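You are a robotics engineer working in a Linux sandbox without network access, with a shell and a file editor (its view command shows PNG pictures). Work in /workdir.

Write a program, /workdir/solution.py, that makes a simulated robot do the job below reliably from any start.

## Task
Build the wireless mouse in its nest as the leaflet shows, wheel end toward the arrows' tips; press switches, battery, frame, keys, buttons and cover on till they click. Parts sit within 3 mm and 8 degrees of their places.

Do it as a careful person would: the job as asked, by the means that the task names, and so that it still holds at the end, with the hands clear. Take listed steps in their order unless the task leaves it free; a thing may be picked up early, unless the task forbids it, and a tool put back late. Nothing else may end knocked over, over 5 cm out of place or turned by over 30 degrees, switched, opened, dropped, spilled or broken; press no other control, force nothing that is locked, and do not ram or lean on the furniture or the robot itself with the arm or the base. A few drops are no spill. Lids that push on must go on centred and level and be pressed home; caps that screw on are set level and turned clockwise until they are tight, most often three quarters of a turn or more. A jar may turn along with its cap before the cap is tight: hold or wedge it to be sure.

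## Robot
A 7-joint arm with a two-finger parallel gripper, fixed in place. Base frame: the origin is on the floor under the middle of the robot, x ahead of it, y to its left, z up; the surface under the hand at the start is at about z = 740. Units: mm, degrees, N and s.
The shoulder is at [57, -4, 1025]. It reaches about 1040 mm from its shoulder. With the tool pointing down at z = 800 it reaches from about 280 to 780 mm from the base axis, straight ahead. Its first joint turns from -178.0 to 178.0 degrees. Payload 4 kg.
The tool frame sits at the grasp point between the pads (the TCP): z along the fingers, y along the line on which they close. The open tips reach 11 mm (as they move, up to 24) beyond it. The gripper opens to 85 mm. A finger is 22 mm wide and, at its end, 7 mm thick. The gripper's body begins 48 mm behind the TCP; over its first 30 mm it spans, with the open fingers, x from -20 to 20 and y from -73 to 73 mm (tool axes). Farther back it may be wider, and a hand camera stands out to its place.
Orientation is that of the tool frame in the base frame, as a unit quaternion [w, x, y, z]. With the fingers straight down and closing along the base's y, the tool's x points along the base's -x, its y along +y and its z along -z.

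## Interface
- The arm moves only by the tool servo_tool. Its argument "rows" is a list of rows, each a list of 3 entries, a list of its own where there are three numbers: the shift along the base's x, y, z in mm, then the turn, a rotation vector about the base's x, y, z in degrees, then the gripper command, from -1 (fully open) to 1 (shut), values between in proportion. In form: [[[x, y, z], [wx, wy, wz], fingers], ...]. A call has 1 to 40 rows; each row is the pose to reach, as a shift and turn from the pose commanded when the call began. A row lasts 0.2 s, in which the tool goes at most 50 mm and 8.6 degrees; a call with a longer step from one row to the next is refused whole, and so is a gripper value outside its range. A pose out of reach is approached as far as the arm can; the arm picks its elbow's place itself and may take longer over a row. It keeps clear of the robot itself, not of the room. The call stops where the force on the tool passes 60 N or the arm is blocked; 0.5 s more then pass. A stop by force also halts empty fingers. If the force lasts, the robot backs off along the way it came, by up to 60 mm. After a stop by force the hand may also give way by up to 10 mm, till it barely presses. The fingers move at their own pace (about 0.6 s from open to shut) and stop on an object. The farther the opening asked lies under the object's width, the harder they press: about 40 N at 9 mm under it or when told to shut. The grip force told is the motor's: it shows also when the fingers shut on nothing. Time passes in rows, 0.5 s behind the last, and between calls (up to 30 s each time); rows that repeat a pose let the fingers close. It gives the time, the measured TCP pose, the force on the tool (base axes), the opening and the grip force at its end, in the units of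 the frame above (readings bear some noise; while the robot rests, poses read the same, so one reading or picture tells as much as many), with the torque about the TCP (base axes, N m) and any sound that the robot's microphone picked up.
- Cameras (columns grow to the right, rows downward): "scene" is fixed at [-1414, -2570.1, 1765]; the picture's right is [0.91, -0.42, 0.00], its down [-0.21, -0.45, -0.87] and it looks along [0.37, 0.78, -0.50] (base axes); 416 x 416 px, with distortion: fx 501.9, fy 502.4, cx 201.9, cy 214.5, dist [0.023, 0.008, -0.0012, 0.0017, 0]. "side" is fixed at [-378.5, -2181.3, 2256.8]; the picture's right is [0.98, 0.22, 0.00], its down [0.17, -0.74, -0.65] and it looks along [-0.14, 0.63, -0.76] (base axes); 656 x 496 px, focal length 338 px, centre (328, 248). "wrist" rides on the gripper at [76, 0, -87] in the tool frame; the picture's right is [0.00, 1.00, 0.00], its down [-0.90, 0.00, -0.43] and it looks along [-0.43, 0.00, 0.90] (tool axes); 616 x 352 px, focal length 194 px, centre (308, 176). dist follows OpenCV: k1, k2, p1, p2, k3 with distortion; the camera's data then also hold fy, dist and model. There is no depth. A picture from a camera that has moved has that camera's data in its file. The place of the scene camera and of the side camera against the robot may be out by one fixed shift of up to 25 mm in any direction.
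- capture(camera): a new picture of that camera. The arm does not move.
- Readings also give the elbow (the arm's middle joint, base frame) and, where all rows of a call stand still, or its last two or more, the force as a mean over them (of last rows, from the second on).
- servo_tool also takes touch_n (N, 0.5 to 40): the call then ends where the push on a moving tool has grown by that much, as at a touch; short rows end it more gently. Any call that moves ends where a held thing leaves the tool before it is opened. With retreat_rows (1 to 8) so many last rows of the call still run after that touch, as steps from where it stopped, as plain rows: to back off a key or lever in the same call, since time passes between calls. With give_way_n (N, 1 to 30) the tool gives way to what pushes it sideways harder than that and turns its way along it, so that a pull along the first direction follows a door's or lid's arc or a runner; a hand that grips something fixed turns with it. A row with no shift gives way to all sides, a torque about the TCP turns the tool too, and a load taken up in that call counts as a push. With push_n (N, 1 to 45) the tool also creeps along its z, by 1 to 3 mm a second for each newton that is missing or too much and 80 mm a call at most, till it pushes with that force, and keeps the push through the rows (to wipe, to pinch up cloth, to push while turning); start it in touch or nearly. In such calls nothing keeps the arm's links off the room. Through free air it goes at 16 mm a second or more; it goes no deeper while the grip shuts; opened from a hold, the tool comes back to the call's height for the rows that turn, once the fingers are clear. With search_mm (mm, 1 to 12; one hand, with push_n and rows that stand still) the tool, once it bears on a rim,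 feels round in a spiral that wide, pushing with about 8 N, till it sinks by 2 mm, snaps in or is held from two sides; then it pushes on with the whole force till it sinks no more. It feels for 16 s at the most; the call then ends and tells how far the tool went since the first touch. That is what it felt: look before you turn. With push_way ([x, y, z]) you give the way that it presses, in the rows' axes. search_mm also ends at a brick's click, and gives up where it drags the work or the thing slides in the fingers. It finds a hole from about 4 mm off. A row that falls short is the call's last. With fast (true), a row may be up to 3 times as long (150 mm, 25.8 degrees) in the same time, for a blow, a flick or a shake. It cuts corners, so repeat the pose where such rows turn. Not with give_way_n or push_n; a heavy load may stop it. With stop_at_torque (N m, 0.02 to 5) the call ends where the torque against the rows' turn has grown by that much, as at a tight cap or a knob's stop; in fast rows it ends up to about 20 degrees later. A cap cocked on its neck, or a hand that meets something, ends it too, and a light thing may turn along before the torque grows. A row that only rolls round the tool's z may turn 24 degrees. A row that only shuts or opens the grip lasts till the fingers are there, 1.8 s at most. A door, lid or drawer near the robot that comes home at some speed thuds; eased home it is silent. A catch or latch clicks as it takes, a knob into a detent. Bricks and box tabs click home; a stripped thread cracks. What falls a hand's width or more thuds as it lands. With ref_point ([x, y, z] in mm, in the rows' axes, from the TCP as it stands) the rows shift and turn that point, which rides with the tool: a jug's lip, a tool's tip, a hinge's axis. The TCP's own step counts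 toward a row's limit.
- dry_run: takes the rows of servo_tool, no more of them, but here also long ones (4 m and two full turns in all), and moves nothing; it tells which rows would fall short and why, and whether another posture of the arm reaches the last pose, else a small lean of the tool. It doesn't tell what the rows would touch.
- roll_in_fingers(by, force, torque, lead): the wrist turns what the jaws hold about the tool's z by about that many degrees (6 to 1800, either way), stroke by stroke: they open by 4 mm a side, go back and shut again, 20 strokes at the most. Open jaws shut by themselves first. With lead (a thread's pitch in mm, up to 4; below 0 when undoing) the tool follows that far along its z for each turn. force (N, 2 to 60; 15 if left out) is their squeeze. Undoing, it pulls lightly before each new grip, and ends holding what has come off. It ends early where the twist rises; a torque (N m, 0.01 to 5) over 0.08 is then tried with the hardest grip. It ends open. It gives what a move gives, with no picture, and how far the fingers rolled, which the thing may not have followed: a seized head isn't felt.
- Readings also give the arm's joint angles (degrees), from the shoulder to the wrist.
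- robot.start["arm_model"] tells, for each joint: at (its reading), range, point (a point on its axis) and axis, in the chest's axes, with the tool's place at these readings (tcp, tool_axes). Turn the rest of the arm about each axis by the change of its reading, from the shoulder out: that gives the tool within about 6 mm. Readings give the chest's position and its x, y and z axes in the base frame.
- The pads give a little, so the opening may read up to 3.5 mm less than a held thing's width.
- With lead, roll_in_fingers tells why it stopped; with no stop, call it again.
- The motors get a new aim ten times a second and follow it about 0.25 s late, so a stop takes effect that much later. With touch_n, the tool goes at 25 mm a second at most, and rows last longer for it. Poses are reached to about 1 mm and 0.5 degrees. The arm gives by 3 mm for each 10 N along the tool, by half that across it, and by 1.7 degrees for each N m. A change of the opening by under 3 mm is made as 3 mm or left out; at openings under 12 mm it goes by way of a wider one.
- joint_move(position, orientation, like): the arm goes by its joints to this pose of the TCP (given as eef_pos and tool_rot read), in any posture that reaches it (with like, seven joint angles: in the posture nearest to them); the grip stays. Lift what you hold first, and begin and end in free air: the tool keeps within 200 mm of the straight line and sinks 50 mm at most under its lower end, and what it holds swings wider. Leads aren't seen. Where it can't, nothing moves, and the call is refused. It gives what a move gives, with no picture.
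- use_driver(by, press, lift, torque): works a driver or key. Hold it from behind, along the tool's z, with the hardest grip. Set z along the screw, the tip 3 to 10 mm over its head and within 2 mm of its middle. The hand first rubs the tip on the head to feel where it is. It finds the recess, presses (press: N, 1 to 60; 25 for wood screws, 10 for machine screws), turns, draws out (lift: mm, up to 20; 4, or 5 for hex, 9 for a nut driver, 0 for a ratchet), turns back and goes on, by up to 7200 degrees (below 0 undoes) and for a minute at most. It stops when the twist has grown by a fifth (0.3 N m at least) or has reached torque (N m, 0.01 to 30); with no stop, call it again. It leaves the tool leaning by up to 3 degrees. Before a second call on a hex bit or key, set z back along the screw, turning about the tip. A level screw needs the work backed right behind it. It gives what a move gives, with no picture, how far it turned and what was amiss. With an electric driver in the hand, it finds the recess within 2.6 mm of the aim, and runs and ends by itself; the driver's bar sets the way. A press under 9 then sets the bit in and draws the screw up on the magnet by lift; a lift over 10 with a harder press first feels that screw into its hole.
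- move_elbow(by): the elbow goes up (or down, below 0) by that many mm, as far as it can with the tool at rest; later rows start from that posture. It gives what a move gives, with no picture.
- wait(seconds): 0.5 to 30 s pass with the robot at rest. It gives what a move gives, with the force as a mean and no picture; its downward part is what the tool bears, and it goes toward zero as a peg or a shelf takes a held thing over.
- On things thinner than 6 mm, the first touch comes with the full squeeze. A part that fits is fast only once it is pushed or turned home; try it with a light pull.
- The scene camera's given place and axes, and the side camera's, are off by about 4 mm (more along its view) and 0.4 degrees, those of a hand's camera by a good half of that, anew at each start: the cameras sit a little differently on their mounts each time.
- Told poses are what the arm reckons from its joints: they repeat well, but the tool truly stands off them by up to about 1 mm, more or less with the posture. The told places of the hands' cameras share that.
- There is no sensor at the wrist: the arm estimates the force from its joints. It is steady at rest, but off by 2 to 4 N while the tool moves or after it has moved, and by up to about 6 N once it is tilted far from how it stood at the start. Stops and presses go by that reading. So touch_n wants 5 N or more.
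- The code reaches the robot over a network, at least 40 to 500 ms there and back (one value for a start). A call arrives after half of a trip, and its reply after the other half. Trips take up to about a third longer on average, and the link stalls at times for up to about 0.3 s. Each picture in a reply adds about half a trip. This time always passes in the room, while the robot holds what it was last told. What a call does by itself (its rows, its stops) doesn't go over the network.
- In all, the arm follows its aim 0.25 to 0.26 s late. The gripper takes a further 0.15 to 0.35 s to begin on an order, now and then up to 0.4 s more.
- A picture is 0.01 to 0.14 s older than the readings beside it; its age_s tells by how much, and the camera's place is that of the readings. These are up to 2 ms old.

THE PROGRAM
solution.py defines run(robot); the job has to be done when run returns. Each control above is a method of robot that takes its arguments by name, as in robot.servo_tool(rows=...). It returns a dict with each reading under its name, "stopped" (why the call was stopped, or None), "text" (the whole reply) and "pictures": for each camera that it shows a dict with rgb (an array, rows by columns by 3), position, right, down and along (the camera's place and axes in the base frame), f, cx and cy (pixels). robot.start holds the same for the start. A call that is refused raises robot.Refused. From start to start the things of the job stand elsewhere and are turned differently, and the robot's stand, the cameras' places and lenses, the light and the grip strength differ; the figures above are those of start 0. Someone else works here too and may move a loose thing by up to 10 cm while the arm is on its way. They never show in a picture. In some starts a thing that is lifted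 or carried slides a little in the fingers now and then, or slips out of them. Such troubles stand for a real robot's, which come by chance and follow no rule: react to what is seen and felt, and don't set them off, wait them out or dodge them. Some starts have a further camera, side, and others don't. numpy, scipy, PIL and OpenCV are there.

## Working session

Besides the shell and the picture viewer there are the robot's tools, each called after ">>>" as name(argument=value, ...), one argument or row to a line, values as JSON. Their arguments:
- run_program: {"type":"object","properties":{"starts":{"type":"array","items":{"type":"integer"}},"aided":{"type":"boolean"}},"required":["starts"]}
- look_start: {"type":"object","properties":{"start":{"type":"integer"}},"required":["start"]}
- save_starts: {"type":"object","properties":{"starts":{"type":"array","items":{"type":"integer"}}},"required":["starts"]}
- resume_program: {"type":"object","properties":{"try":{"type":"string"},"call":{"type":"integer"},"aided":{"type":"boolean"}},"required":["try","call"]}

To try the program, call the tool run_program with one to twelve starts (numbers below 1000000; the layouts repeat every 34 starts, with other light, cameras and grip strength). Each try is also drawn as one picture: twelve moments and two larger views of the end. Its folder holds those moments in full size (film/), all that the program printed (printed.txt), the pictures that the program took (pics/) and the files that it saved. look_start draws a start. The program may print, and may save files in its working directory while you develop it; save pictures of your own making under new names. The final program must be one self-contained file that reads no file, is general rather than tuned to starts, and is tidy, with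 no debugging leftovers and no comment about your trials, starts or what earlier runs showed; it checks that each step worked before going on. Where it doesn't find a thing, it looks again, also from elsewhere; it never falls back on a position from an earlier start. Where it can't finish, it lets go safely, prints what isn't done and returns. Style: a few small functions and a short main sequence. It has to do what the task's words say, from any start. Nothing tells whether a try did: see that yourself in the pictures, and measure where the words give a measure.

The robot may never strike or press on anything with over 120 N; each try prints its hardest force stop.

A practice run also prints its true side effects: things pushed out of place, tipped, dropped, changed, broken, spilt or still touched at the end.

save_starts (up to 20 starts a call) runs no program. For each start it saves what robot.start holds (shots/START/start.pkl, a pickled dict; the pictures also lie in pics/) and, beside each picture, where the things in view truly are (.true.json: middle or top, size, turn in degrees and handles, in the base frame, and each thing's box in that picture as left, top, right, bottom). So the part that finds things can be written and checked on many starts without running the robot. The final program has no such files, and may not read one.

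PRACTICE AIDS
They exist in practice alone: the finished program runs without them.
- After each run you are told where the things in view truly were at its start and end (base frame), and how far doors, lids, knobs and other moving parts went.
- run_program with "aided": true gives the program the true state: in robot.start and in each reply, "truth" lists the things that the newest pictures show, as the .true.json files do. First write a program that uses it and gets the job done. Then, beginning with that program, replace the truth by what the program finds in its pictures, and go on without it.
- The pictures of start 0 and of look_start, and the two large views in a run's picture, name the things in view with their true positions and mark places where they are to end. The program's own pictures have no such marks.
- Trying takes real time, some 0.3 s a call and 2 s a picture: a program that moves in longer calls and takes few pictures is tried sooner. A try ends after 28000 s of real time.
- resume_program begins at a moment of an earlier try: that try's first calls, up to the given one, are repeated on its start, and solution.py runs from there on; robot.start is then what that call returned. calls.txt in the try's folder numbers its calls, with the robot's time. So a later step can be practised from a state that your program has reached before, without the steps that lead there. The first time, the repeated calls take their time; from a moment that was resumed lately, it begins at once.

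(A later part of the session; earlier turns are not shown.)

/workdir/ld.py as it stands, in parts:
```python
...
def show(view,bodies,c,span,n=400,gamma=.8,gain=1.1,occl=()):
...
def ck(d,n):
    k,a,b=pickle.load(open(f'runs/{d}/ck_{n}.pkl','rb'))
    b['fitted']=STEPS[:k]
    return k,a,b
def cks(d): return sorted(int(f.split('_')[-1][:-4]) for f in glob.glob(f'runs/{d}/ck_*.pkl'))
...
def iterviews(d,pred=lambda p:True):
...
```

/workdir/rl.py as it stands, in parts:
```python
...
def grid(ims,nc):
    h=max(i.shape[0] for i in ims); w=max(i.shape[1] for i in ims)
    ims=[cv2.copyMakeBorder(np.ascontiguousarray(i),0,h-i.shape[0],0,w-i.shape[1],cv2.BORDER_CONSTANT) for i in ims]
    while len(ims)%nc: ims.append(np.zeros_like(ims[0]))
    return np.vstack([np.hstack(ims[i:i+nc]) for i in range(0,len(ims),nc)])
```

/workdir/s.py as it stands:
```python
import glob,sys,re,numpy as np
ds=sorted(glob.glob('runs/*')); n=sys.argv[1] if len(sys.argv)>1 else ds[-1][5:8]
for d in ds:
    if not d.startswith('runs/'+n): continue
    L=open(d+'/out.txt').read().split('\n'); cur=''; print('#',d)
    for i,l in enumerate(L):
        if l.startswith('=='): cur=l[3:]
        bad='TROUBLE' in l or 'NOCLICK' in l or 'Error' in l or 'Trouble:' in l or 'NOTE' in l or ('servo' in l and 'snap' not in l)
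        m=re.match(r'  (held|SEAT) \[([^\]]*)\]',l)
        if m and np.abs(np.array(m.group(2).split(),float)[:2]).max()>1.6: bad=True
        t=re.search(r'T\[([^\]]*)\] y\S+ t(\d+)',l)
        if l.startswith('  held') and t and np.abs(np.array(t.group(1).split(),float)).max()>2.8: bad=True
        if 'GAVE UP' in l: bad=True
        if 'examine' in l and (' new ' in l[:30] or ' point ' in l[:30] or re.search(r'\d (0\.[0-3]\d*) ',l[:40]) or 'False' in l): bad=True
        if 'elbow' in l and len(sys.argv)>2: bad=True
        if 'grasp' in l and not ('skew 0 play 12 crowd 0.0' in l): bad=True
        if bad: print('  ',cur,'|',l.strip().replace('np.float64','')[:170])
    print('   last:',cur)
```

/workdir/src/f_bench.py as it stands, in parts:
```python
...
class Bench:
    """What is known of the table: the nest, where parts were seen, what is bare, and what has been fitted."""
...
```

```bash
cd /workdir && cat src/h_fit.py
```

```text
# ---------------------------------------------------------------- fitting parts

class Step:
    """A part's place in the mouse.

    entry: how high over its place it may meet its guides; lodged: how high over it it is surely in them.
    press: where the shut finger tips press it home.
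    """

    def __init__(self, part, place, entry, lodged, press=None, hold=None, play=4.0):
        self.part, self.place, self.entry, self.lodged = part, shift(*place), entry, lodged
        self.press, self.hold, self.play = press, hold or part.hold, play


STEPS = [
    Step(BOTTOM, (0, 0, 0), 10, 2.5, play=10),
    Step(LENS, (0, -3.5, 2.4), 3, 1.2),
    Step(BOARD, (0, 15.55, 7.8), 10.5, 2),
    Step(SWITCH, (-0.3, 10.9, 9.4), 3, 3.3, hand(4.5, 0, 6.5, 0), grip(3, 0, 3, 0, 12.6), play=3),
    *(Step(SWITCH, (s * 16.45, 32.8, 9.4), 3, 1.8, hand(s * 6.5, 0, 6.5, 0), play=3) for s in SIDES),
    Step(WHEEL, (0, 33.5, 16.3), 14, 1.4),
    *(Step(WEIGHT, (x, -36.6, 2.4), 5, 2.5) for x in (-14, 0, 14)),
    Step(BATTERY, (0, -21.7, 2.4), 5, 2.8, hand(0, 2, 12.2, 90)),
    Step(FRAME, (0, 0, 7.7), 23, 2.8, hand(0, 5, 15, 90), play=10),
    *(Step(KEY, (0, y, 19.9), 4, 2.2, hand(0, -5, 15.1, 90)) for y in (13.3, 2)),
    Step(LEFT, (-17.05, 23.8, 19.5), 10, 6, hand(-2, 8, 10.3, 0)),
    Step(RIGHT, (17.05, 23.8, 19.5), 10, 6, hand(2, 8, 10.3, 0)),
    Step(COVER, (0, -30.9, 19.5), 5, 3.5, hand(0, 5, 16.3, 0), play=10),
]


def mouse_pose(bench, *views):
    """The pose of the nest with all that is fitted in it, as these views show it."""
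    arm = bench.arm
    held = [(arm.part.shape, views[0].tool @ arm.held)] if arm.part else []

    def scene(values):
        bodies = bench.bodies(nudged(bench.nest, values))
        return [(view, view.camera, *body, bodies + held) for view in views for body in bodies if body[0] is not BOTTOM.shape]

    values, score = align(scene, [0.5, 0.5, 0.01, 0.01, 0.01, 0.4], (2.5, 2, 1.5, 1.25))
    log("  base", (inv(bench.nest) @ nudged(bench.nest, values))[:3, 3], values[5], score)
    return nudged(bench.nest, values)


def insert(bench, step):
    """Sets the held part into its guides, feeling for them if it lands on a rim."""
    arm = bench.arm
    for _ in range(2):
        bench.travel(raised(bench.nest @ step.place @ inv(arm.held), max(step.entry, 10) + 14))
        seat = mouse_pose(bench, look_at_held(bench)) @ step.place
        goal = seat @ inv(arm.held)
        if step.part is COVER:
            arm.go(*(seat @ shift(0, -2.5, z) @ inv(arm.held) for z in (20, step.entry + 1.5)), pace=8)
        arm.land(raised(goal, step.entry + 1.5))
        arm.clicked = False
        arm.feel(raised(goal, -4), 6)
        log("  DEPTH", (inv(seat) @ arm.tool @ arm.held)[:3, 3])
        if (arm.tool - goal)[2, 3] > step.lodged:
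            arm.servo([(arm.aim, arm.twist)] * 2, push_n=8, search_mm=3)
            arm.relax()
            log("  NOTE SEARCH", (inv(seat) @ arm.tool @ arm.held)[:3, 3], arm.reading["stopped"])
        if arm.clicked or (arm.tool - goal)[2, 3] <= step.lodged:
            let_go(arm, step.hold[1] + step.play)
            return arm.go(raised(arm.aim, 24), pace=6)
        arm.go(raised(arm.aim, step.entry + 4), pace=6)
    raise Trouble("it won't go into its place")


def press(arm, tips):
    """Presses with the shut fingers, up to three times, till there is a click."""
    tool = tips @ shift(z=-tip_depth(0))
    arm.open(0)
    for force in (32, 32, 38):
        arm.go(raised(tool, max(25, (arm.aim - tool)[2, 3])), raised(tool, 7))
        arm.feel(raised(tool, -6), 6)
        top = (arm.tool - tool)[2, 3]
        arm.feel(raised(arm.aim, -30), force)
        height = (arm.tool - tool)[2, 3]
        log("  TOP", top, (arm.tool - tool)[:3, 3], "CLICK" if arm.clicked else "NOCLICK")
        arm.go(raised(tool, 25), pace=8)
        if arm.clicked:
            return
    if abs(height) > 0.7:
        raise Trouble("it doesn't click")


def check_seated(bench, step):
    """Makes sure that the part lies in its place, and presses it home if it has to click; gives the last views."""
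    views = bench.overview()
    seat = mouse_pose(bench, *views) @ step.place
    pose, score = fit(step.part.shape, seat, views, [3, 3, 2, 0.01, 0.01, 8], bench.bodies())
    log("  SEAT", (inv(seat) @ pose)[:3, 3], rotvec(inv(seat) @ pose)[2], score, truth(step.part, pose))
    if bench.arm.clicked:
        return views
    if score < 0.25 or apart(pose, seat) > 3 or abs(rotvec(inv(seat) @ pose)[2]) > 8:
        raise Trouble("it isn't in its place")
    if step.press is None:
        return views
    press(bench.arm, seat @ step.press)
    views = bench.overview()
    pose, score = fit(step.part.shape, seat, views, [3, 3, 2, 0.01, 0.01, 8], bench.bodies())
    log("  HOME", (inv(seat) @ pose)[:3, 3], rotvec(inv(seat) @ pose)[2], score, truth(step.part, pose))
    return views


def withdraw(bench):
    """Opens the hand, and takes it up and out of a steep lean."""
    arm = bench.arm
    let_go(arm, min(85, arm.gap + 8))
    arm.go(raised(arm.aim, 25), pace=8)
    if arm.polar(arm.aim)[5] > 40:
        radius, angle = arm.polar(arm.aim)[:2]
        arm.go(raised(arm.aim, max(0, bench.table + 130 - arm.aim[2, 3])))
        arm.swing(arm.unpolar(min(radius - 30, 620), angle, bench.table + 130))


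def lies_in_place(bench, step, pose, view):
    """Whether a part that was found in the nest lies in its own place, the right way round."""
    part, off = step.part, inv(bench.nest @ step.place) @ pose
    return (np.linalg.norm(off[:2, 3]) < 2.5 and off[2, 3] < step.lodged + 1 and (not part.spot or whiteness(view, part, pose) > 0.15)
            and min(np.linalg.norm(rotvec(off @ turn(z=angle))) for angle in part.turns) < 16)


def put_back(bench):
    """Puts the held part on the table; gives the point where it lies."""
    arm = bench.arm
    arm.go(raised(arm.aim, 20), pace=8)
    set_down(bench, np.clip(arm.polar(arm.aim)[5], -30, TIPPED))
    return bench.left[-1][1]


def recover(bench, step, may_stay):
    """After a mishap: gets the part onto the table, and gives the point about which it should be.

    If it may stay, and lies in its place, it is left there and no point is given.
    """
    arm, part = bench.arm, step.part
    if not arm.part:
        bench.left.append((part, np.r_[arm.tool[:2, 3], bench.table]))
        withdraw(bench)
        if not (found := examine_nest(bench, part)):
            return bench.left[-1][1]
        pose, view = found
        if may_stay and lies_in_place(bench, step, pose, view):
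            log("  NOTE stays")
            return None
        take(bench, easiest(bench, view, part, pose, moving_holds(part, pose, 30), range(-45, 46, 15)), view)
    return put_back(bench)


def install(bench, step):
    """Takes a part and fits it, over again if something goes wrong."""
    log("==", step.part.name, "call", REC.n)
    bench.failed, bench.arm.clicked = [], False
    for attempt in range(12):
        try:
            near = recover(bench, step, may_stay=attempt % 2) if attempt else None
            if near is not None or not attempt:
                pick_up(bench, step.part, step.hold, near)
                sabotage(bench, step)
                insert(bench, step)
            views = check_seated(bench, step)
            bench.fitted.append(step)
            return bench.remember(views)
        except Trouble as trouble:
            log("  TROUBLE", REC.n, trouble, "t", bench.arm.reading["clock"], "in nest", (inv(bench.nest) @ bench.arm.tool)[:3, 3])
            reason = trouble
    raise Missing(f"the {step.part.name} couldn't be fitted: {reason}")


def prepare(bench):
    """Finds the nest and the parts, and calibrates the hand camera."""
    for turned in (0, 6, -6):
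        try:
            bench.find_nest(first=not turned)
            bench.survey(turned)
            bench.calibrate()
            return bench.remember(bench.overview())
        except Trouble as trouble:
            log("  TROUBLE", REC.n, trouble)
            reason = trouble
    raise Missing(reason)


def park(bench):
    """Puts down what the hand still holds, and takes it well clear of everything."""
    arm = bench.arm
    with contextlib.suppress(Trouble):
        if arm.part:
            put_back(bench)
    with contextlib.suppress(Trouble):
        withdraw(bench)
        arm.go(raised(arm.aim, 30))
        bench.travel(arm.unpolar(430, arm.polar(arm.aim)[1], bench.table + 250))


def build(bench, first=0):
    try:
        if not first:
            prepare(bench)
        for k, step in enumerate(STEPS):
            if k >= first and k < LAST:
                checkpoint(bench, k)
                install(bench, step)
        print("The mouse is built.")
    except Missing as reason:
        log("GAVE UP", reason)
        print(f"Stopped: {reason}. Not fitted:", ", ".join(step.part.name for step in STEPS[len(bench.fitted):]))
    park(bench)


def run(robot):
    build(Bench(Arm(robot)))
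```

```bash
cd /workdir && python s.py 042 2>&1 | cut -c1-200 | tail -120
```

```text
   weight call 587 | examine weight point 2 0.45 False False [602.57 281.97 745.06] -170.26 0.0 T[ 90.8 -56.2 -15.9] y-18 t8 z[753.0, 769.0]
   weight call 587 | examine weight point 2 0.39 False False [590.83 387.58 745.06] -174.26 0.0 T[ 62.  -31.1 -15.9] y130 t97 z[755.0, 767.0]
   weight call 587 | examine weight new 2 0.51 True False [507.83 424.84 745.06] -112.25 -0.0 T[-16.8   0.5 -15.9] y-168 t97 z[755.0, 767.0]
   weight call 587 | examine weight point 2 0.36 False False [588.19 396.08 745.06] -148.55 0.0 T[ 60.3 -25.5 -15.9] y155 t97 z[755.0, 767.0]
   weight call 587 | examine weight new 2 0.54 True False [508.95 430.9  745.06] -99.08 -0.0 T[-14.1   6.1 -15.9] y-155 t97 z[755.0, 767.0]
   weight call 587 | grasp skew 0 play 5 crowd 93.45 [ 611.38 -142.16    0.  ] 9.6
   weight call 587 | grasp skew 0 play 5 crowd 40.46 [612.55 -53.05   0.  ] 13.8
   weight call 587 | TROUBLE 1712 the fingers met something t 2811.7 in nest [-66.92  21.45  41.34]
   weight call 587 | examine weight point 2 0.41 True False [513.62 423.02 745.06] -110.59 0.0 T[-10.8   4.6 -15.9] y-166 t99 z[754.0, 767.0]
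   weight call 587 | NOTE survey
   weight call 587 | NOTE survey
   weight call 587 | examine weight point 2 0.4 True False [511.86 412.64 745.06] 80.61 0.0 T[ -9.    7.4 -15.9] y26 t99 z[754.0, 767.0]
   weight call 587 | examine weight point 2 0.43 True False [509.43 409.02 745.06] 77.63 -0.0 T[-11.1   3.8 -15.9] y23 t99 z[754.0, 767.0]
   weight call 587 | examine weight point 2 0.42 True False [506.22 424.63 745.06] -50.85 0.0 T[-11.4   7.3 -15.9] y-106 t99 z[754.0, 767.0]
   weight call 587 | examine weight point 2 0.41 True False [516.97 414.63 745.06] -206.55 -0.0 T[-11.2   5.7 -15.9] y98 t99 z[754.0, 767.0]
   weight call 587 | examine weight point 2 0.43 True False [507.79 410.61 745.06] 49.36 -0.0 T[ -9.7   3.8 -15.9] y-6 t99 z[754.0, 767.0]
   weight call 587 | examine weight point 2 0.43 True False [513.29 423.41 745.06] -109.29 0.0 T[-11.    4.9 -15.9] y-164 t99 z[754.0, 767.0]
   weight call 587 | examine weight point 2 0.53 False False [510.31 415.4  745.06] -100.72 0.0 T[-13.   -3.4 -15.9] y-156 t99 z[754.0, 767.0]
   weight call 587 | examine weight point 2 0.54 True False [526.34 406.67 745.06] -215.97 -0.0 T[ -1.2  -1.3 -15.9] y89 t99 z[754.0, 767.0]
   weight call 587 | examine weight point 2 0.5 True False [506.9  409.55 745.06] 47.4 -0.0 T[-10.4   2.6 -15.9] y-8 t99 z[754.0, 767.0]
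   weight call 587 | examine weight point 2 0.52 False False [508.02 408.02 745.06] -98.27 0.0 T[-15.  -10.8 -15.9] y-153 t99 z[754.0, 767.0]
   weight call 587 | examine weight point 2 0.4 True False [512.28 416.63 740.26] -61.96 1.0 T[ -9.7   4.6 -13.8] y-117 t99 z[754.0, 767.0]
   weight call 587 | examine weight point 2 0.42 False False [602.5  280.28 745.06] -175.21 0.0 T[ 90.6 -51.3 -17.9] y-23 t10 z[755.0, 771.0]
   weight call 587 | examine weight point 2 0.38 False False [574.32 391.21 745.06] 36.52 -0.0 T[ 57.9 -16.7 -15.9] y-18 t99 z[754.0, 767.0]
   weight call 587 | examine weight new 2 0.52 True False [505.85 419.59 745.06] -123.91 -0.0 T[-20.    1.9 -15.9] y-179 t99 z[754.0, 767.0]
   weight call 587 | examine weight point 2 0.36 False False [587.73 396.63 745.06] -150.73 0.0 T[ 59.7 -18.7 -15.9] y154 t99 z[754.0, 767.0]
   weight call 587 | examine weight new 2 0.54 True False [507.35 425.07 745.06] -99.29 0.0 T[-15.8   6.3 -15.9] y-154 t99 z[754.0, 767.0]
   weight call 587 | grasp skew 0 play 5 crowd 84.77 [ 606.21 -142.08   -0.  ] 9.6
   weight call 587 | grasp skew 24 play 5 crowd 8.0 [599.56 -28.6   60.  ] 13.8
   weight call 587 | TROUBLE 1841 the fingers met something t 2992.1 in nest [-59.99   7.03  40.14]
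   weight call 587 | GAVE UP the weight couldn't be fitted: the fingers met something
   last: weight call 587
# runs/042_start49
   bottom call 50 | TROUBLE 63 DROPPED t 106.3 in nest [-26.63  26.85  69.3 ]
   bottom call 50 | examine bottom point 2 0.27 True False [557.94  55.73 740.2 ] -123.49 1.0 T[ -2.4   0.9 -13.8] y1 t5 z[749.0, 778.0]
   bottom call 50 | examine bottom new 2 0.17 True False [536.87  86.29 740.2 ] -208.49 1.0 T[-23.   31.6 -13.8] y-84 t5 z[749.0, 778.0]
   bottom call 50 | NOTE survey
   bottom call 50 | NOTE survey
   bottom call 50 | examine bottom point 2 0.28 True False [557.94  54.41 740.2 ] -124.81 1.0 T[ -2.3  -0.4 -13.8] y-1 t5 z[749.0, 778.0]
   bottom call 50 | examine bottom new 2 0.18 True False [558.98  87.75 755.55] -67.04 -1.0 T[ -0.6  32.9 -16.4] y57 t5 z[749.0, 778.0]
   bottom call 50 | GAVE UP no bottom is to be seen
   last: bottom call 50
# runs/042_start52
   bottom call 47 | NOTE survey
   bottom call 47 | examine bottom blob 1 0.64 True False [581.13 464.61 739.85] -47.33 1.0 T[-0.1  0.4 -0.1] y-0 t0 z[740.0, 758.0]
   bottom call 47 | grasp skew 0 play 12 crowd 54.23 [693.03   0.96  -0.  ] 57.6
   bottom call 47 | grasp skew 12 play 12 crowd 0.0 [729.54 -77.36  20.  ] 7.4
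   bottom call 47 | TROUBLE 105 DROPPED t 180.5 in nest [-17.05 -53.19  63.95]
   lens call 148 | TROUBLE 160 DROPPED t 311.0 in nest [-15.19  -4.04  80.75]
   board call 226 | examine board point 2 0.59 True True [413.69 571.05 738.65] -32.13 1.0 T[-0.4 -1.  -1.1] y-0 t0 z[740.0, 749.0]
   board call 226 | TROUBLE 254 DROPPED t 491.1 in nest [  3.57 -24.46  75.75]
   board call 226 | examine board point 2 0.61 True True [590.32 219.52 738.65] -42.17 1.0 T[-0.8 -0.6 -1.1] y-0 t0 z[740.0, 749.0]
   switch call 304 | NOTE joint_move refused
   switch call 304 | TROUBLE 341 DROPPED t 666.6 in nest [ 3.89 10.68 60.05]
   switch call 304 | grasp skew 0 play 8 crowd 0.0 [664.11 -75.01 -10.  ] 12.6
   switch call 443 | NOTE joint_move refused
   switch call 443 | TROUBLE 481 DROPPED t 940.8 in nest [18.01 32.61 54.25]
   switch call 443 | NOTE stays
   switch call 443 | TOP 1.13 [1.39 0.37 1.03] NOCLICK
   switch call 443 | TOP 1.03 [0.79 0.37 0.83] NOCLICK
   wheel call 511 | TROUBLE 523 DROPPED t 1025.5 in nest [ 12.71 -42.63  78.95]
   wheel call 511 | TROUBLE 535 the fingers missed it t 1055.8 in nest [  3.71 -20.5   41.85]
   wheel call 511 | examine wheel point 2 0.72 True True [630.75 246.44 748.6 ] -263.45 0.44 T[-0.2 -0.6  0.6] y-121 t28 z[732.0, 765.0]
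   weight call 605 | TROUBLE 633 DROPPED t 1247.6 in nest [-0.64 14.64 75.95]
   weight call 697 | TROUBLE 709 DROPPED t 1375.3 in nest [-11.49 -28.36  76.25]
   weight call 697 | grasp skew 0 play 12 crowd 22.36 [626.13  15.4   30.  ] 9.6
   weight call 697 | TROUBLE 720 the fingers met something t 1398.4 in nest [-11.91 -26.1   35.85]
   weight call 697 | grasp skew 0 play 12 crowd 20.0 [ 626.   -165.28  -30.  ] 9.6
   weight call 697 | TROUBLE 732 the fingers missed it t 1424.1 in nest [ -9.23 -24.83  38.85]
   weight call 697 | grasp skew 0 play 12 crowd 10.0 [626.1   11.54  30.  ] 9.6
   battery call 804 | TROUBLE 833 DROPPED t 1613.4 in nest [-24.22  49.9   81.55]
   battery call 804 | TROUBLE 843 it has been moved t 1640.9 in nest [-61.    68.54  50.65]
   battery call 804 | TROUBLE 853 it has been moved t 1670.9 in nest [-61.5   73.7   54.85]
   battery call 804 | TROUBLE 865 the fingers missed it t 1704.1 in nest [-68.93  79.13  29.55]
   battery call 804 | NOTE survey
   battery call 804 | NOTE survey
   battery call 804 | examine battery point 2 0.05 False False [683.42 219.13 757.45] -253.58 0.0 T-
   frame call 1011 | TROUBLE 1017 the fingers met something t 1947.4 in nest [138.68   1.04  25.25]
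   frame call 1011 | examine frame point 2 0.27 True False [692.85 268.06 739.85] -239.47 1.0 T[-46.9 -27.8  -0.4] y180 t0 z[740.0, 755.0]
   frame call 1011 | examine frame new 2 0.53 True True [740.73 293.78 739.85] -63.34 1.0 T[ 0.4 -2.4 -0.4] y-4 t0 z[740.0, 755.0]
   frame call 1011 | TROUBLE 1055 DROPPED t 2027.9 in nest [ 0.58 -2.69 66.15]
   frame call 1011 | held [ 0.61 -0.16  0.11] [ 0.01  0.26 -0.08] 0.47 slid [-0.39 -0.05  1.66] -8.58 0.45 T[1.4 0.6 3.9] y-0 t0 z[791.0, 806.0]
   frame call 1011 | servo [8, 3] [0. 0. 0.] stopped in row 2: it sank and bears again, or [-0.2, -2.1, 2.2] 57.5 [('the tool went since the first touch', [0.5, 2.2, 0.1])]
   frame call 1011 | NOTE SEARCH [-0.8   2.42  5.33] stopped in row 2: it sank and bears again, or is held from two sides; the commanded pose is now the measured one
   frame call 1011 | held [0.67 0.01 0.09] [ 0.04  0.46 -0.06] 0.54 slid [ 0.19 -0.1   0.08] -12.63 0.46 T[1.  1.3 3.9] y-0 t0 z[790.0, 807.0]
   frame call 1011 | servo [8, 3] [0. 0. 0.] stopped in row 2: it sank and bears again, or [-0.4, -0.7, 1.9] 57.5 [('the tool went since the first touch', [0.5, 1.9, 0.2])]
   frame call 1011 | NOTE SEARCH [-1.27  2.81  5.08] stopped in row 2: it sank and bears again, or is held from two sides; the commanded pose is now the measured one
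   frame call 1011 | TROUBLE 1101 it won't go into its place t 2161.5 in nest [-2.04  0.21 60.45]
   key call 1140 | TROUBLE 1190 DROPPED t 2340.8 in nest [-14.    14.7   80.35]
   key call 1140 | TROUBLE 1216 it slipped out of the fingers t 2399.1 in nest [-97.23 -64.43  38.65]
   left button call 1341 | TROUBLE 1352 it slipped out of the fingers t 2684.1 in nest [324.16 -91.57  30.95]
   left button call 1341 | TROUBLE 1374 DROPPED t 2723.4 in nest [-17.33  23.67  56.85]
   left button call 1341 | TROUBLE 1384 it has been moved t 2768.5 in nest [-19.73  19.71 113.55]
   left button call 1341 | grasp skew 0 play 8 crowd 0.0 [ 698.47 -126.82    0.  ] 55.6
   right button call 1424 | TROUBLE 1437 DROPPED t 2863.3 in nest [16.68 23.35 54.05]
   right button call 1424 | NOTE stays
   cover call 1459 | TROUBLE 1469 it slipped out of the fingers t 2946.6 in nest [192.31 -35.11  69.75]
   cover call 1459 | examine cover point 2 0.14 True False [719.13 214.51 739.85] -145.25 1.0 T[-45.8  33.4   0.2] y87 t0 z[740.0, 757.0]
   cover call 1459 | examine cover new 2 0.23 True True [757.71 176.89 766.35] -121.42 0.0 T[-11.4 -11.3  18.2] y111 t0 z[740.0, 757.0]
   cover call 1459 | NOTE survey
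   cover call 1459 | TROUBLE 1525 DROPPED t 3041.3 in nest [ -0.33 -17.47  62.05]
   cover call 1459 | grasp skew 15 play 12 crowd 0.0 [623.29  25.68   1.62] 58
   cover call 1459 | servo [] [ 0.84 -0.15  1.25]  [1.9, -0.2, 4.1] 58.4 [('heard', 'pop')]
   cover call 1459 | TROUBLE 1539 it slipped out of the fingers t 3096.5 in nest [ -1.37 -31.68  61.15]
   last: cover call 1459
# runs/042_start57
   bottom call 49 | TROUBLE 57 it slipped out of the fingers t 106.2 in nest [-280.06  150.85   47.02]
   bottom call 49 | TROUBLE 94 it slipped out of the fingers t 184.8 in nest [-197.87   -3.91   71.12]
   bottom call 49 | examine bottom point 2 0.2 True False [311.81 581.32 740.67] -205.7 1.0 T[ 50.  -15.4 -10.3] y-174 t23 z[739.0, 780.0]
   bottom call 49 | examine bottom new 2 0.22 True True [279.82 573.45 740.67] -135.34 1.0 T[ 17.6 -23.3 -10.3] y-103 t23 z[739.0, 780.0]
   bottom call 49 | NOTE survey
   bottom call 49 | NOTE survey
   bottom call 49 | examine bottom point 2 0.2 True False [324.06 583.95 740.67] -224.25 1.0 T[ 62.3 -12.8 -10.3] y168 t23 z[739.0, 780.0]
   bottom call 49 | examine bottom new 2 0.23 True True [280.98 570.37 740.67] -129.44 1.0 T[ 18.7 -26.4 -10.3] y-97 t23 z[739.0, 780.0]
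   bottom call 49 | examine bottom point 2 0.11 True False [214.46 653.15 756.02] 64.44 -1.0 T[-47.9  56.3 -13. ] y96 t23 z[739.0, 780.0]
   bottom call 49 | examine bottom new 2 0.29 True True [263.82 596.01 740.67] -31.82 1.0 T[  1.6  -1.3 -10.3] y0 t23 z[739.0, 780.0]
   bottom call 49 | examine bottom point 2 0.09 True False [381.76 735.83 756.02] -138.91 -1.0 T[120.  138.5 -13. ] y-107 t23 z[739.0, 780.0]
   bottom call 49 | examine bottom new 2 0.18 True False [455.33 704.85 756.02] -84.95 -1.0 T[193.8 107.9 -13. ] y-53 t23 z[739.0, 780.0]
   bottom call 49 | GAVE UP no bottom is to be seen
   last: bottom call 49
```

```bash
cd /workdir && for s in 49 57; do echo "--- $s"; cut -c1-220 runs/042_start$s/out.txt | head -30; done; ls runs/042_start49 | head -20
```

```text
--- 49
    elbow [-25.6, 50.8, -50.6, 91.0, 43.9, 59.7, 132.0] [0.5, 39.7, -3.6, 92.2, 3.1, 48.1, 164.5] [-0.01  0.04 -0.4 ]
calib [-3.09  0.04  0.   -0.    0.    0.07  0.79 -2.61  1.06 -0.18 -0.01 -0.1 ] 0.85 [534.31  30.   750.2 ]
    elbow [47.6, 47.7, 59.9, 110.7, -52.3, 54.1, -51.5] [16.5, 34.8, 9.7, 109.5, -9.4, 36.2, -91.1] [-0.08  0.02  0.12]
== bottom call 50
  examine bottom blob 1 0.6 True True [500.34 135.97 740.2 ] -90.1 1.0 T[-0.  -0.   0.2] y-0 t0 z[740.0, 758.0]
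  grasp skew 0 play 12 crowd 0.0 [455.98 -17.45  -0.  ] 57.6
  grip t 99.1 57.7 57.6 [-0.28 -0.21  0.39] hover 0.52 [ 0.01 -0.09 -0.13]
  held [ 0.64 -0.05 -0.08] [ 0.07 -0.37  0.22] 0.5 slid [-0.27 -0.02  1.82] 10.92 0.28 T[ 0.5 -0.1  0.5] y-0 t0 z[761.0, 779.0]
  TROUBLE 63 DROPPED t 106.3 in nest [-26.63  26.85  69.3 ]
  changed [np.int64(17786), np.int64(15181)]
  on nest 0.24 0.54 [-44.7  20.8  -7. ] [-35.68  20.4    6.78] -128.09 [-0.02  0.15  0.99] T[-5.2 10.6 -6. ] y-4 t5 z[749.0, 778.0]
  examine bottom point 2 0.27 True False [557.94  55.73 740.2 ] -123.49 1.0 T[ -2.4   0.9 -13.8] y1 t5 z[749.0, 778.0]
  examine bottom new 2 0.17 True False [536.87  86.29 740.2 ] -208.49 1.0 T[-23.   31.6 -13.8] y-84 t5 z[749.0, 778.0]
  NOTE survey
    elbow [13.7, 11.9, -54.0, 119.7, 16.3, 42.3, -16.3] [41.9, 7.2, -20.5, 120.5, 4.5, 40.9, -4.4] [0.06 0.13 0.1 ]
  NOTE survey
  examine bottom point 2 0.28 True False [557.94  54.41 740.2 ] -124.81 1.0 T[ -2.3  -0.4 -13.8] y-1 t5 z[749.0, 778.0]
  examine bottom new 2 0.18 True False [558.98  87.75 755.55] -67.04 -1.0 T[ -0.6  32.9 -16.4] y57 t5 z[749.0, 778.0]
GAVE UP no bottom is to be seen
--- 57
    elbow [25.8, 63.7, -54.2, 62.2, 48.7, 75.0, 142.1] [38.7, 54.4, -18.2, 63.0, 16.1, 64.8, 159.4] [0.3  0.15 0.27]
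calib [ 2.52 -2.23  0.47  0.   -0.   -0.82  1.22  1.87  3.7  -0.24 -0.15  0.33] 0.83 [463.68 434.33 750.67]
== bottom call 49
  examine bottom blob 1 0.54 True True [339.8  740.99 740.67] -86.75 1.0 T[-0.6 -0.   0.7] y-1 t0 z[740.0, 758.0]
  grasp skew 0 play 12 crowd 0.0 [802.92  26.22  20.  ] 7.4
  grip t 104.7 7.6 7.4 [ 0.1  -0.06 -0.1 ] hover 0.49 [ 0.41 -0.19 -0.1 ]
  TROUBLE 57 it slipped out of the fingers t 106.2 in nest [-280.06  150.85   47.02]
  changed [np.int64(0), np.int64(0)]
  examine bottom blob 2 0.48 True True [340.18 740.23 740.67] -86.12 1.0 T[0.8 0.2 0.7] y1 t0 z[740.0, 758.0]
  grasp skew 0 play 12 crowd 0.0 [802.71  26.89  20.  ] 7.4
  grip t 144.3 7.6 7.4 [ 0.15 -0.17  0.07] hover 0.49 [-0.1  -0.03 -0.46]
  spot [204.   648.   740.67] 25 20.0
  examine bottom blob 2 0.48 True True [201.39 647.38 740.67] -77.17 1.0 T[1.  0.3 0.7] y1 t0 z[740.0, 758.0]
  grasp skew 0 play 12 crowd 0.0 [660.55 -65.23  -0.  ] 57.6
  grip t 180.3 58.0 57.6 [ 0.29 -0.2   0.63] hover 0.49 [-0.26 -0.01 -0.42]
  held [ 0.09 -0.02 -0.06] [-0.14 -0.31  0.25] 0.56 slid [-0.54 -0.01  2.63] 10.97 0.34 T[1.2 0.4 0.9] y0 t0 z[761.0, 779.0]
  TROUBLE 94 it slipped out of the fingers t 184.8 in nest [-197.87   -3.91   71.12]
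    elbow [77.9, 53.2, 48.3, 85.8, -43.3, 60.8, -64.2] [57.9, 45.7, 10.6, 84.8, -9.9, 50.3, -89.4] [ 0.66 -0.19  0.25]
  changed [np.int64(0), np.int64(0)]
  examine bottom point 2 0.2 True False [311.81 581.32 740.67] -205.7 1.0 T[ 50.  -15.4 -10.3] y-174 t23 z[739.0, 780.0]
  examine bottom new 2 0.22 True True [279.82 573.45 740.67] -135.34 1.0 T[ 17.6 -23.3 -10.3] y-103 t23 z[739.0, 780.0]
  NOTE survey
    elbow [62.3, 10.5, -47.2, 119.6, 12.8, 42.1, -13.0] [62.3, 10.4, -47.2, 119.6, 12.8, 42.1, -13.0] [0.05 0.12 0.47]
  NOTE survey
  examine bottom point 2 0.2 True False [324.06 583.95 740.67] -224.25 1.0 T[ 62.3 -12.8 -10.3] y168 t23 z[739.0, 780.0]
  examine bottom new 2 0.23 True True [280.98 570.37 740.67] -129.44 1.0 T[ 18.7 -26.4 -10.3] y-97 t23 z[739.0, 780.0]
  examine bottom point 2 0.11 True False [214.46 653.15 756.02] 64.44 -1.0 T[-47.9  56.3 -13. ] y96 t23 z[739.0, 780.0]
  examine bottom new 2 0.29 True True [263.82 596.01 740.67] -31.82 1.0 T[  1.6  -1.3 -10.3] y0 t23 z[739.0, 780.0]
  examine bottom point 2 0.09 True False [381.76 735.83 756.02] -138.91 -1.0 T[120.  138.5 -13. ] y-107 t23 z[739.0, 780.0]
  examine bottom new 2 0.18 True False [455.33 704.85 756.02] -84.95 -1.0 T[193.8 107.9 -13. ] y-53 t23 z[739.0, 780.0]
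calls.txt
ck_50.pkl
film
film.png
out.txt
pics
printed.txt
rec.pkl
solution.py
```

```bash
cd /workdir && cat ld.py rl.py w1.py ed.py s.py o.sh
```

```text
from rl import *
import sys
for _f in sorted(glob.glob('/workdir/src/[a-k]_*.py')): exec(compile(open(_f).read(),_f,'exec'))
def told(p):
    T=shift(*p['position']); U,_,V=np.linalg.svd(np.stack([p['right'],p['down'],p['along']],1)); T[:3,:3]=U@V; return T
def reading_pose(r):
    w, x, y, z = r['tool_rot']
    T = shift(*r['eef_pos']); T[:3, :3] = Rotation.from_quat([x, y, z, w]).as_matrix(); return T
def views(P,mount=None):
    off=np.median([(told(p)@inv(MOUNT))[:3,3]-p['last']['eef_pos'] for p in P],0)
    return [View(p,shift(*-off)@told(p)@inv(MOUNT),MOUNT if mount is None else mount,p['last']['finger_gap']) for p in P]
def show(view,bodies,c,span,n=400,gamma=.8,gain=1.1,occl=()):
    eye=view.camera[:3,3]; c=np.array(c,float); a=c-eye; D=np.linalg.norm(a); a/=D
    r=view.camera[:3,0]; r=r-a*(r@a); r/=np.linalg.norm(r); d=np.cross(a,r)
    g=(np.arange(n)-n/2+.5)*span/n
    uv=view.project(c+g[None,:,None]*r+g[:,None,None]*d).astype(np.float32)
    im=np.ascontiguousarray((np.clip(gain*(np.clip(cv2.remap(view.rgb,uv,None,cv2.INTER_LANCZOS4),0,255)/255.)**gamma,0,1)*255).astype(np.uint8)[...,::-1])
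    for k,(s,T) in enumerate(bodies):
        try: pts=view.match(s,T,[b for j,b in enumerate(bodies) if j!=k]+list(occl),1)[0]
        except Trouble: continue
        X=apply(T,pts)-eye
        for u,v in np.c_[X@r,X@d]/(X@a)[:,None]*D*n/span+n/2:
            if 0<=u<n-1 and 0<=v<n-1: im[int(v):int(v)+2,int(u):int(u)+1]=[(255,0,255),(0,255,255),(255,255,0),(0,0,255)][k%4]
    return im
class Done(BaseException): pass
class Replay:
    """feeds recorded replies back; stops at call `upto` or at the first mismatch"""
    Refused=type('Refused',(Exception,),{})
    def __init__(s,d,upto=10**9): s.L=load(d); s.start=s.L[0][2]; s.n=0; s.upto=upto; s.truth=s.start.get('truth')
    def __getattr__(s,name):
        def call(**kw):
            if s.n+1>=len(s.L) or s.n>=s.upto or s.L[s.n+1][0]!=name: raise Done(f'{s.n} {name}')
            s.n+=1; out=s.L[s.n][2]
            if out.get('truth') is not None: s.truth=out['truth']
            return out
        return call
_d=open('/workdir/src/dev.py').read(); exec(_d[_d.index('_NM='):])
def log(*x): print(*(np.round(v,2) if isinstance(v,(float,np.ndarray,np.floating)) else v for v in x))
def ck(d,n):
    k,a,b=pickle.load(open(f'runs/{d}/ck_{n}.pkl','rb'))
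    b['fitted']=STEPS[:k]
    return k,a,b
def cks(d): return sorted(int(f.split('_')[-1][:-4]) for f in glob.glob(f'runs/{d}/ck_*.pkl'))
def allviews(d):
    P=pics(d); k,a,b=ck(d,cks(d)[-1]); V=views(P,a['mount'])
    for v,p in zip(V,P): v.truth=p['truth']; v.call=p['call']; v.gap=p['last']['finger_gap']
    return {v.call:v for v in V}
def someviews(d,lo,hi):
    P=[p for p in pics(d) if lo<=p['call']<=hi]; k,a,b=ck(d,cks(d)[-1]); off=np.median(a['offsets'],0); out={}
    for p in P:
        v=View(p,shift(*-off)@told(p)@inv(MOUNT),a['mount'],p['last']['finger_gap']); v.truth=p['truth']; v.call=p['call']; v.gap=p['last']['finger_gap']; out[v.call]=v
    return out
def iterviews(d,pred=lambda p:True):
    k,a,b=ck(d,cks(d)[-1]); off=np.median(a['offsets'],0); last=None
    with open(f'runs/{d}/rec.pkl','rb') as f:
        i=-1
        while True:
            try: n,kw,r=pickle.load(f)
            except EOFError: return
            i+=1
            if 'eef_pos' in r: last=r
            if n=='capture' and last:
                p=dict(r['pictures']['wrist']); p['call']=i; p['gap']=last['finger_gap']
                if pred(p):
                    v=View(p,shift(*-off)@told(p)@inv(MOUNT),a['mount'],last['finger_gap']); v.truth=r.get('truth'); v.call=i; v.gap=last['finger_gap']; yield v
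import pickle,glob,numpy as np,cv2
np.set_printoptions(suppress=True,precision=2,linewidth=190)
def load(d):
    out=[]
    with open(f'runs/{d}/rec.pkl','rb') as f:
        while True:
            try: out.append(pickle.load(f))
            except EOFError: return out
def pics(d):
    out=[]; last=None
    for i,(n,kw,r) in enumerate(load(d)):
        if 'eef_pos' in r: last=r
        if n=='capture':
            p=dict(r['pictures']['wrist']); p['truth']=r.get('truth'); p['last']=last; p['call']=i; out.append(p)
    return out
def grid(ims,nc):
    h=max(i.shape[0] for i in ims); w=max(i.shape[1] for i in ims)
    ims=[cv2.copyMakeBorder(np.ascontiguousarray(i),0,h-i.shape[0],0,w-i.shape[1],cv2.BORDER_CONSTANT) for i in ims]
    while len(ims)%nc: ims.append(np.zeros_like(ims[0]))
    return np.vstack([np.hstack(ims[i:i+nc]) for i in range(0,len(ims),nc)])
# offline examine_nest on recorded cases
import ld
from ld import *
import re,time
def cases(d):
    L=load(d); out=[]
    cs=cks(d)
    for l in open(f'runs/{d}/out.txt'):
        m=re.match(r'  TROUBLE (\d+)',l)
        if m: last=int(m.group(1))
        if l.startswith('  on nest'): out.append(last)
    return out
def test(d,c,pic=None):
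    n=max(x for x in cks(d) if x<=c); k,a,b=ck(d,n)
    bench=Bench(None); vars(bench).update(b)
    bench.reference=[View.__new__(View) for _ in range(2)]
    for r,o in zip(bench.reference,b['reference']): vars(r).update(o); r.rgb=r.rgb.astype(np.float32); r.colour=r.colour.astype(np.float32)
    V=[v for v in iterviews(d,lambda p:c<p['call']<c+25) if abs((inv(b['nest'])@v.tool)[0,3]+44)<2][:2]
    bench.overview=lambda:V

    ld.REC=type("R",(),{"truth":V[1].truth+V[0].truth})
    t=time.time(); r=examine_nest(bench,STEPS[k].part); print(d,c,STEPS[k].part.name,round(time.time()-t,1))
    if r and pic is not None: pic+= [show(v,[(STEPS[k].part.shape,r[0])],apply(r[0],STEPS[k].part.middle),max(40,1.4*STEPS[k].part.size.max()),n=200,gamma=.6) for v in V]
    return bench,r,V
if __name__=='__main__':
    pic=[]
    for d in sys.argv[1:]:
        for c in cases(d):
            try: test(d,c,pic)
            except Exception as e: print(d,c,repr(e))
    cv2.imwrite('v/a.png',grid(pic,6))
def sub(f,a,b):
    f='/workdir/src/'+f; s=open(f).read(); assert s.count(a)==1,(f,s.count(a),a); open(f,'w').write(s.replace(a,b))
def between(f,a,b,new):
    f='/workdir/src/'+f; s=open(f).read(); i=s.index(a); j=s.index(b,i) if b else len(s); open(f,'w').write(s[:i]+new+s[j:])
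import glob,sys,re,numpy as np
ds=sorted(glob.glob('runs/*')); n=sys.argv[1] if len(sys.argv)>1 else ds[-1][5:8]
for d in ds:
    if not d.startswith('runs/'+n): continue
    L=open(d+'/out.txt').read().split('\n'); cur=''; print('#',d)
    for i,l in enumerate(L):
        if l.startswith('=='): cur=l[3:]
        bad='TROUBLE' in l or 'NOCLICK' in l or 'Error' in l or 'Trouble:' in l or 'NOTE' in l or ('servo' in l and 'snap' not in l)
        m=re.match(r'  (held|SEAT) \[([^\]]*)\]',l)
        if m and np.abs(np.array(m.group(2).split(),float)[:2]).max()>1.6: bad=True
        t=re.search(r'T\[([^\]]*)\] y\S+ t(\d+)',l)
        if l.startswith('  held') and t and np.abs(np.array(t.group(1).split(),float)).max()>2.8: bad=True
        if 'GAVE UP' in l: bad=True
        if 'examine' in l and (' new ' in l[:30] or ' point ' in l[:30] or re.search(r'\d (0\.[0-3]\d*) ',l[:40]) or 'False' in l): bad=True
        if 'elbow' in l and len(sys.argv)>2: bad=True
        if 'grasp' in l and not ('skew 0 play 12 crowd 0.0' in l): bad=True
        if bad: print('  ',cur,'|',l.strip().replace('np.float64','')[:170])
    print('   last:',cur)
#!/bin/bash
# o.sh [from-pattern] : the last run's log
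cd /workdir; cat $(ls -d runs/* | tail -1)/out.txt | awk "/${1:-.}/{p=1} p" | sed 's/np.float64//g; s/np.int64//g; s/stopped in row/row/; s/: the force on the tool chang[a-z ]*/ touch/' | cut -c1-220
```

View /workdir/runs/042_start57/film.png

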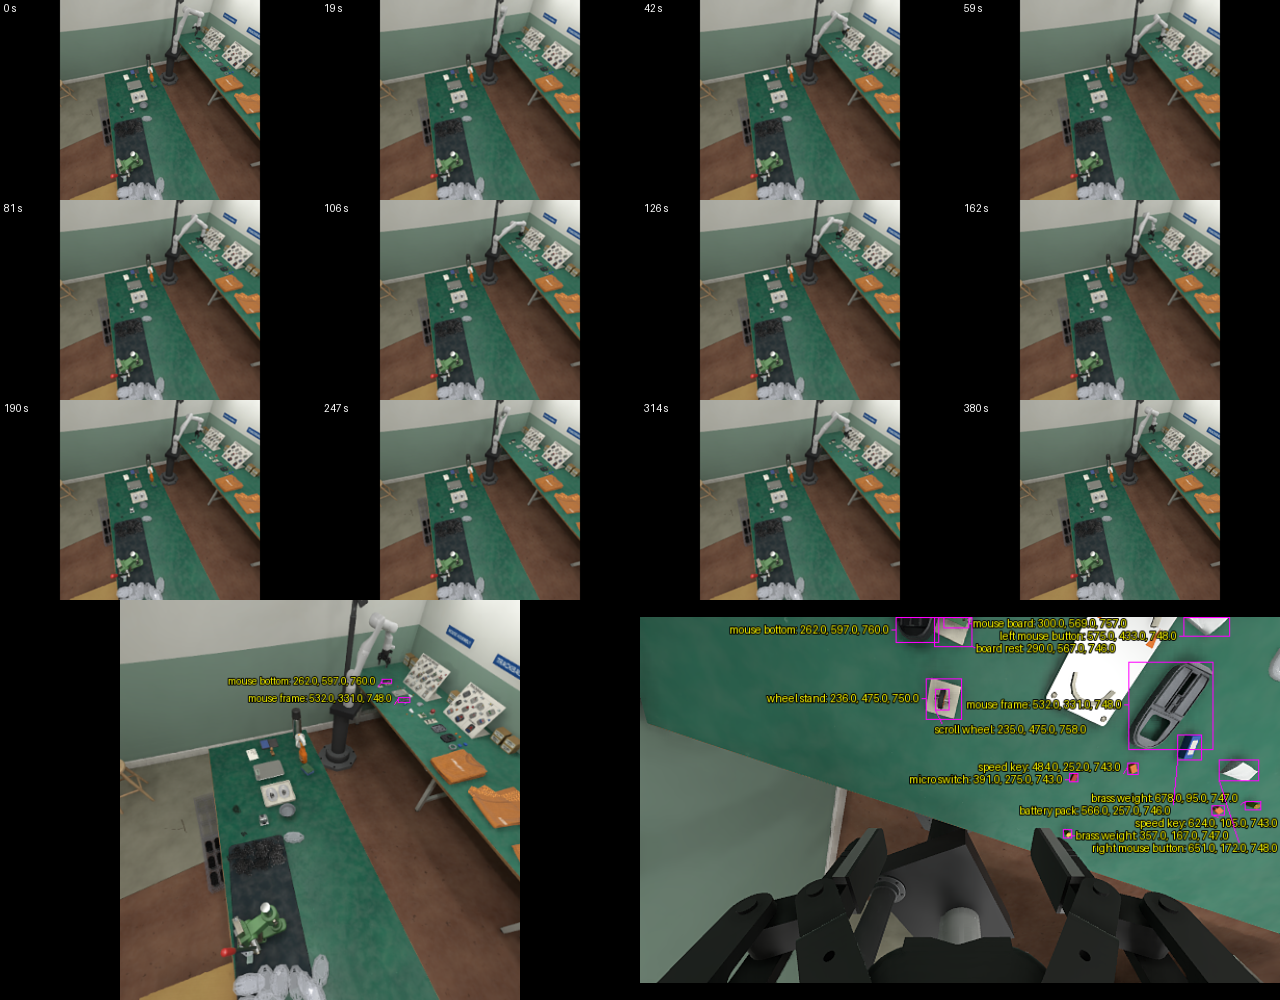

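```bash
cd /workdir && cat > w6.py <<'EOF'
import ld, time
from ld import *
def load_views(d, lo, hi):
    k,a,b=ck(d,max(x for x in cks(d) if x<=lo))
    bench=Bench(None); vars(bench).update(b)
    V=list(iterviews(d,lambda p:lo<p['call']<hi))
    return bench,V
if __name__=='__main__':
    ims=[]
    for d,lo,hi in (('042_start57',94,112),('042_start49',63,80)):
        bench,V=load_views(d,lo,hi)
        print([v.call for v in V])
        for v in V[:4]:
            t=[t for t in (v.truth or []) if t['name']=='mouse bottom']
            if t: ims.append(show(v,[],t[0]['centre'],190,n=320,gamma=.6))
    cv2.imwrite('v/a.png',grid(ims,4))
EOF
python w6.py
```

```text
[99, 102, 104, 106, 108, 110]
[68, 70, 72, 74, 76, 78]
```

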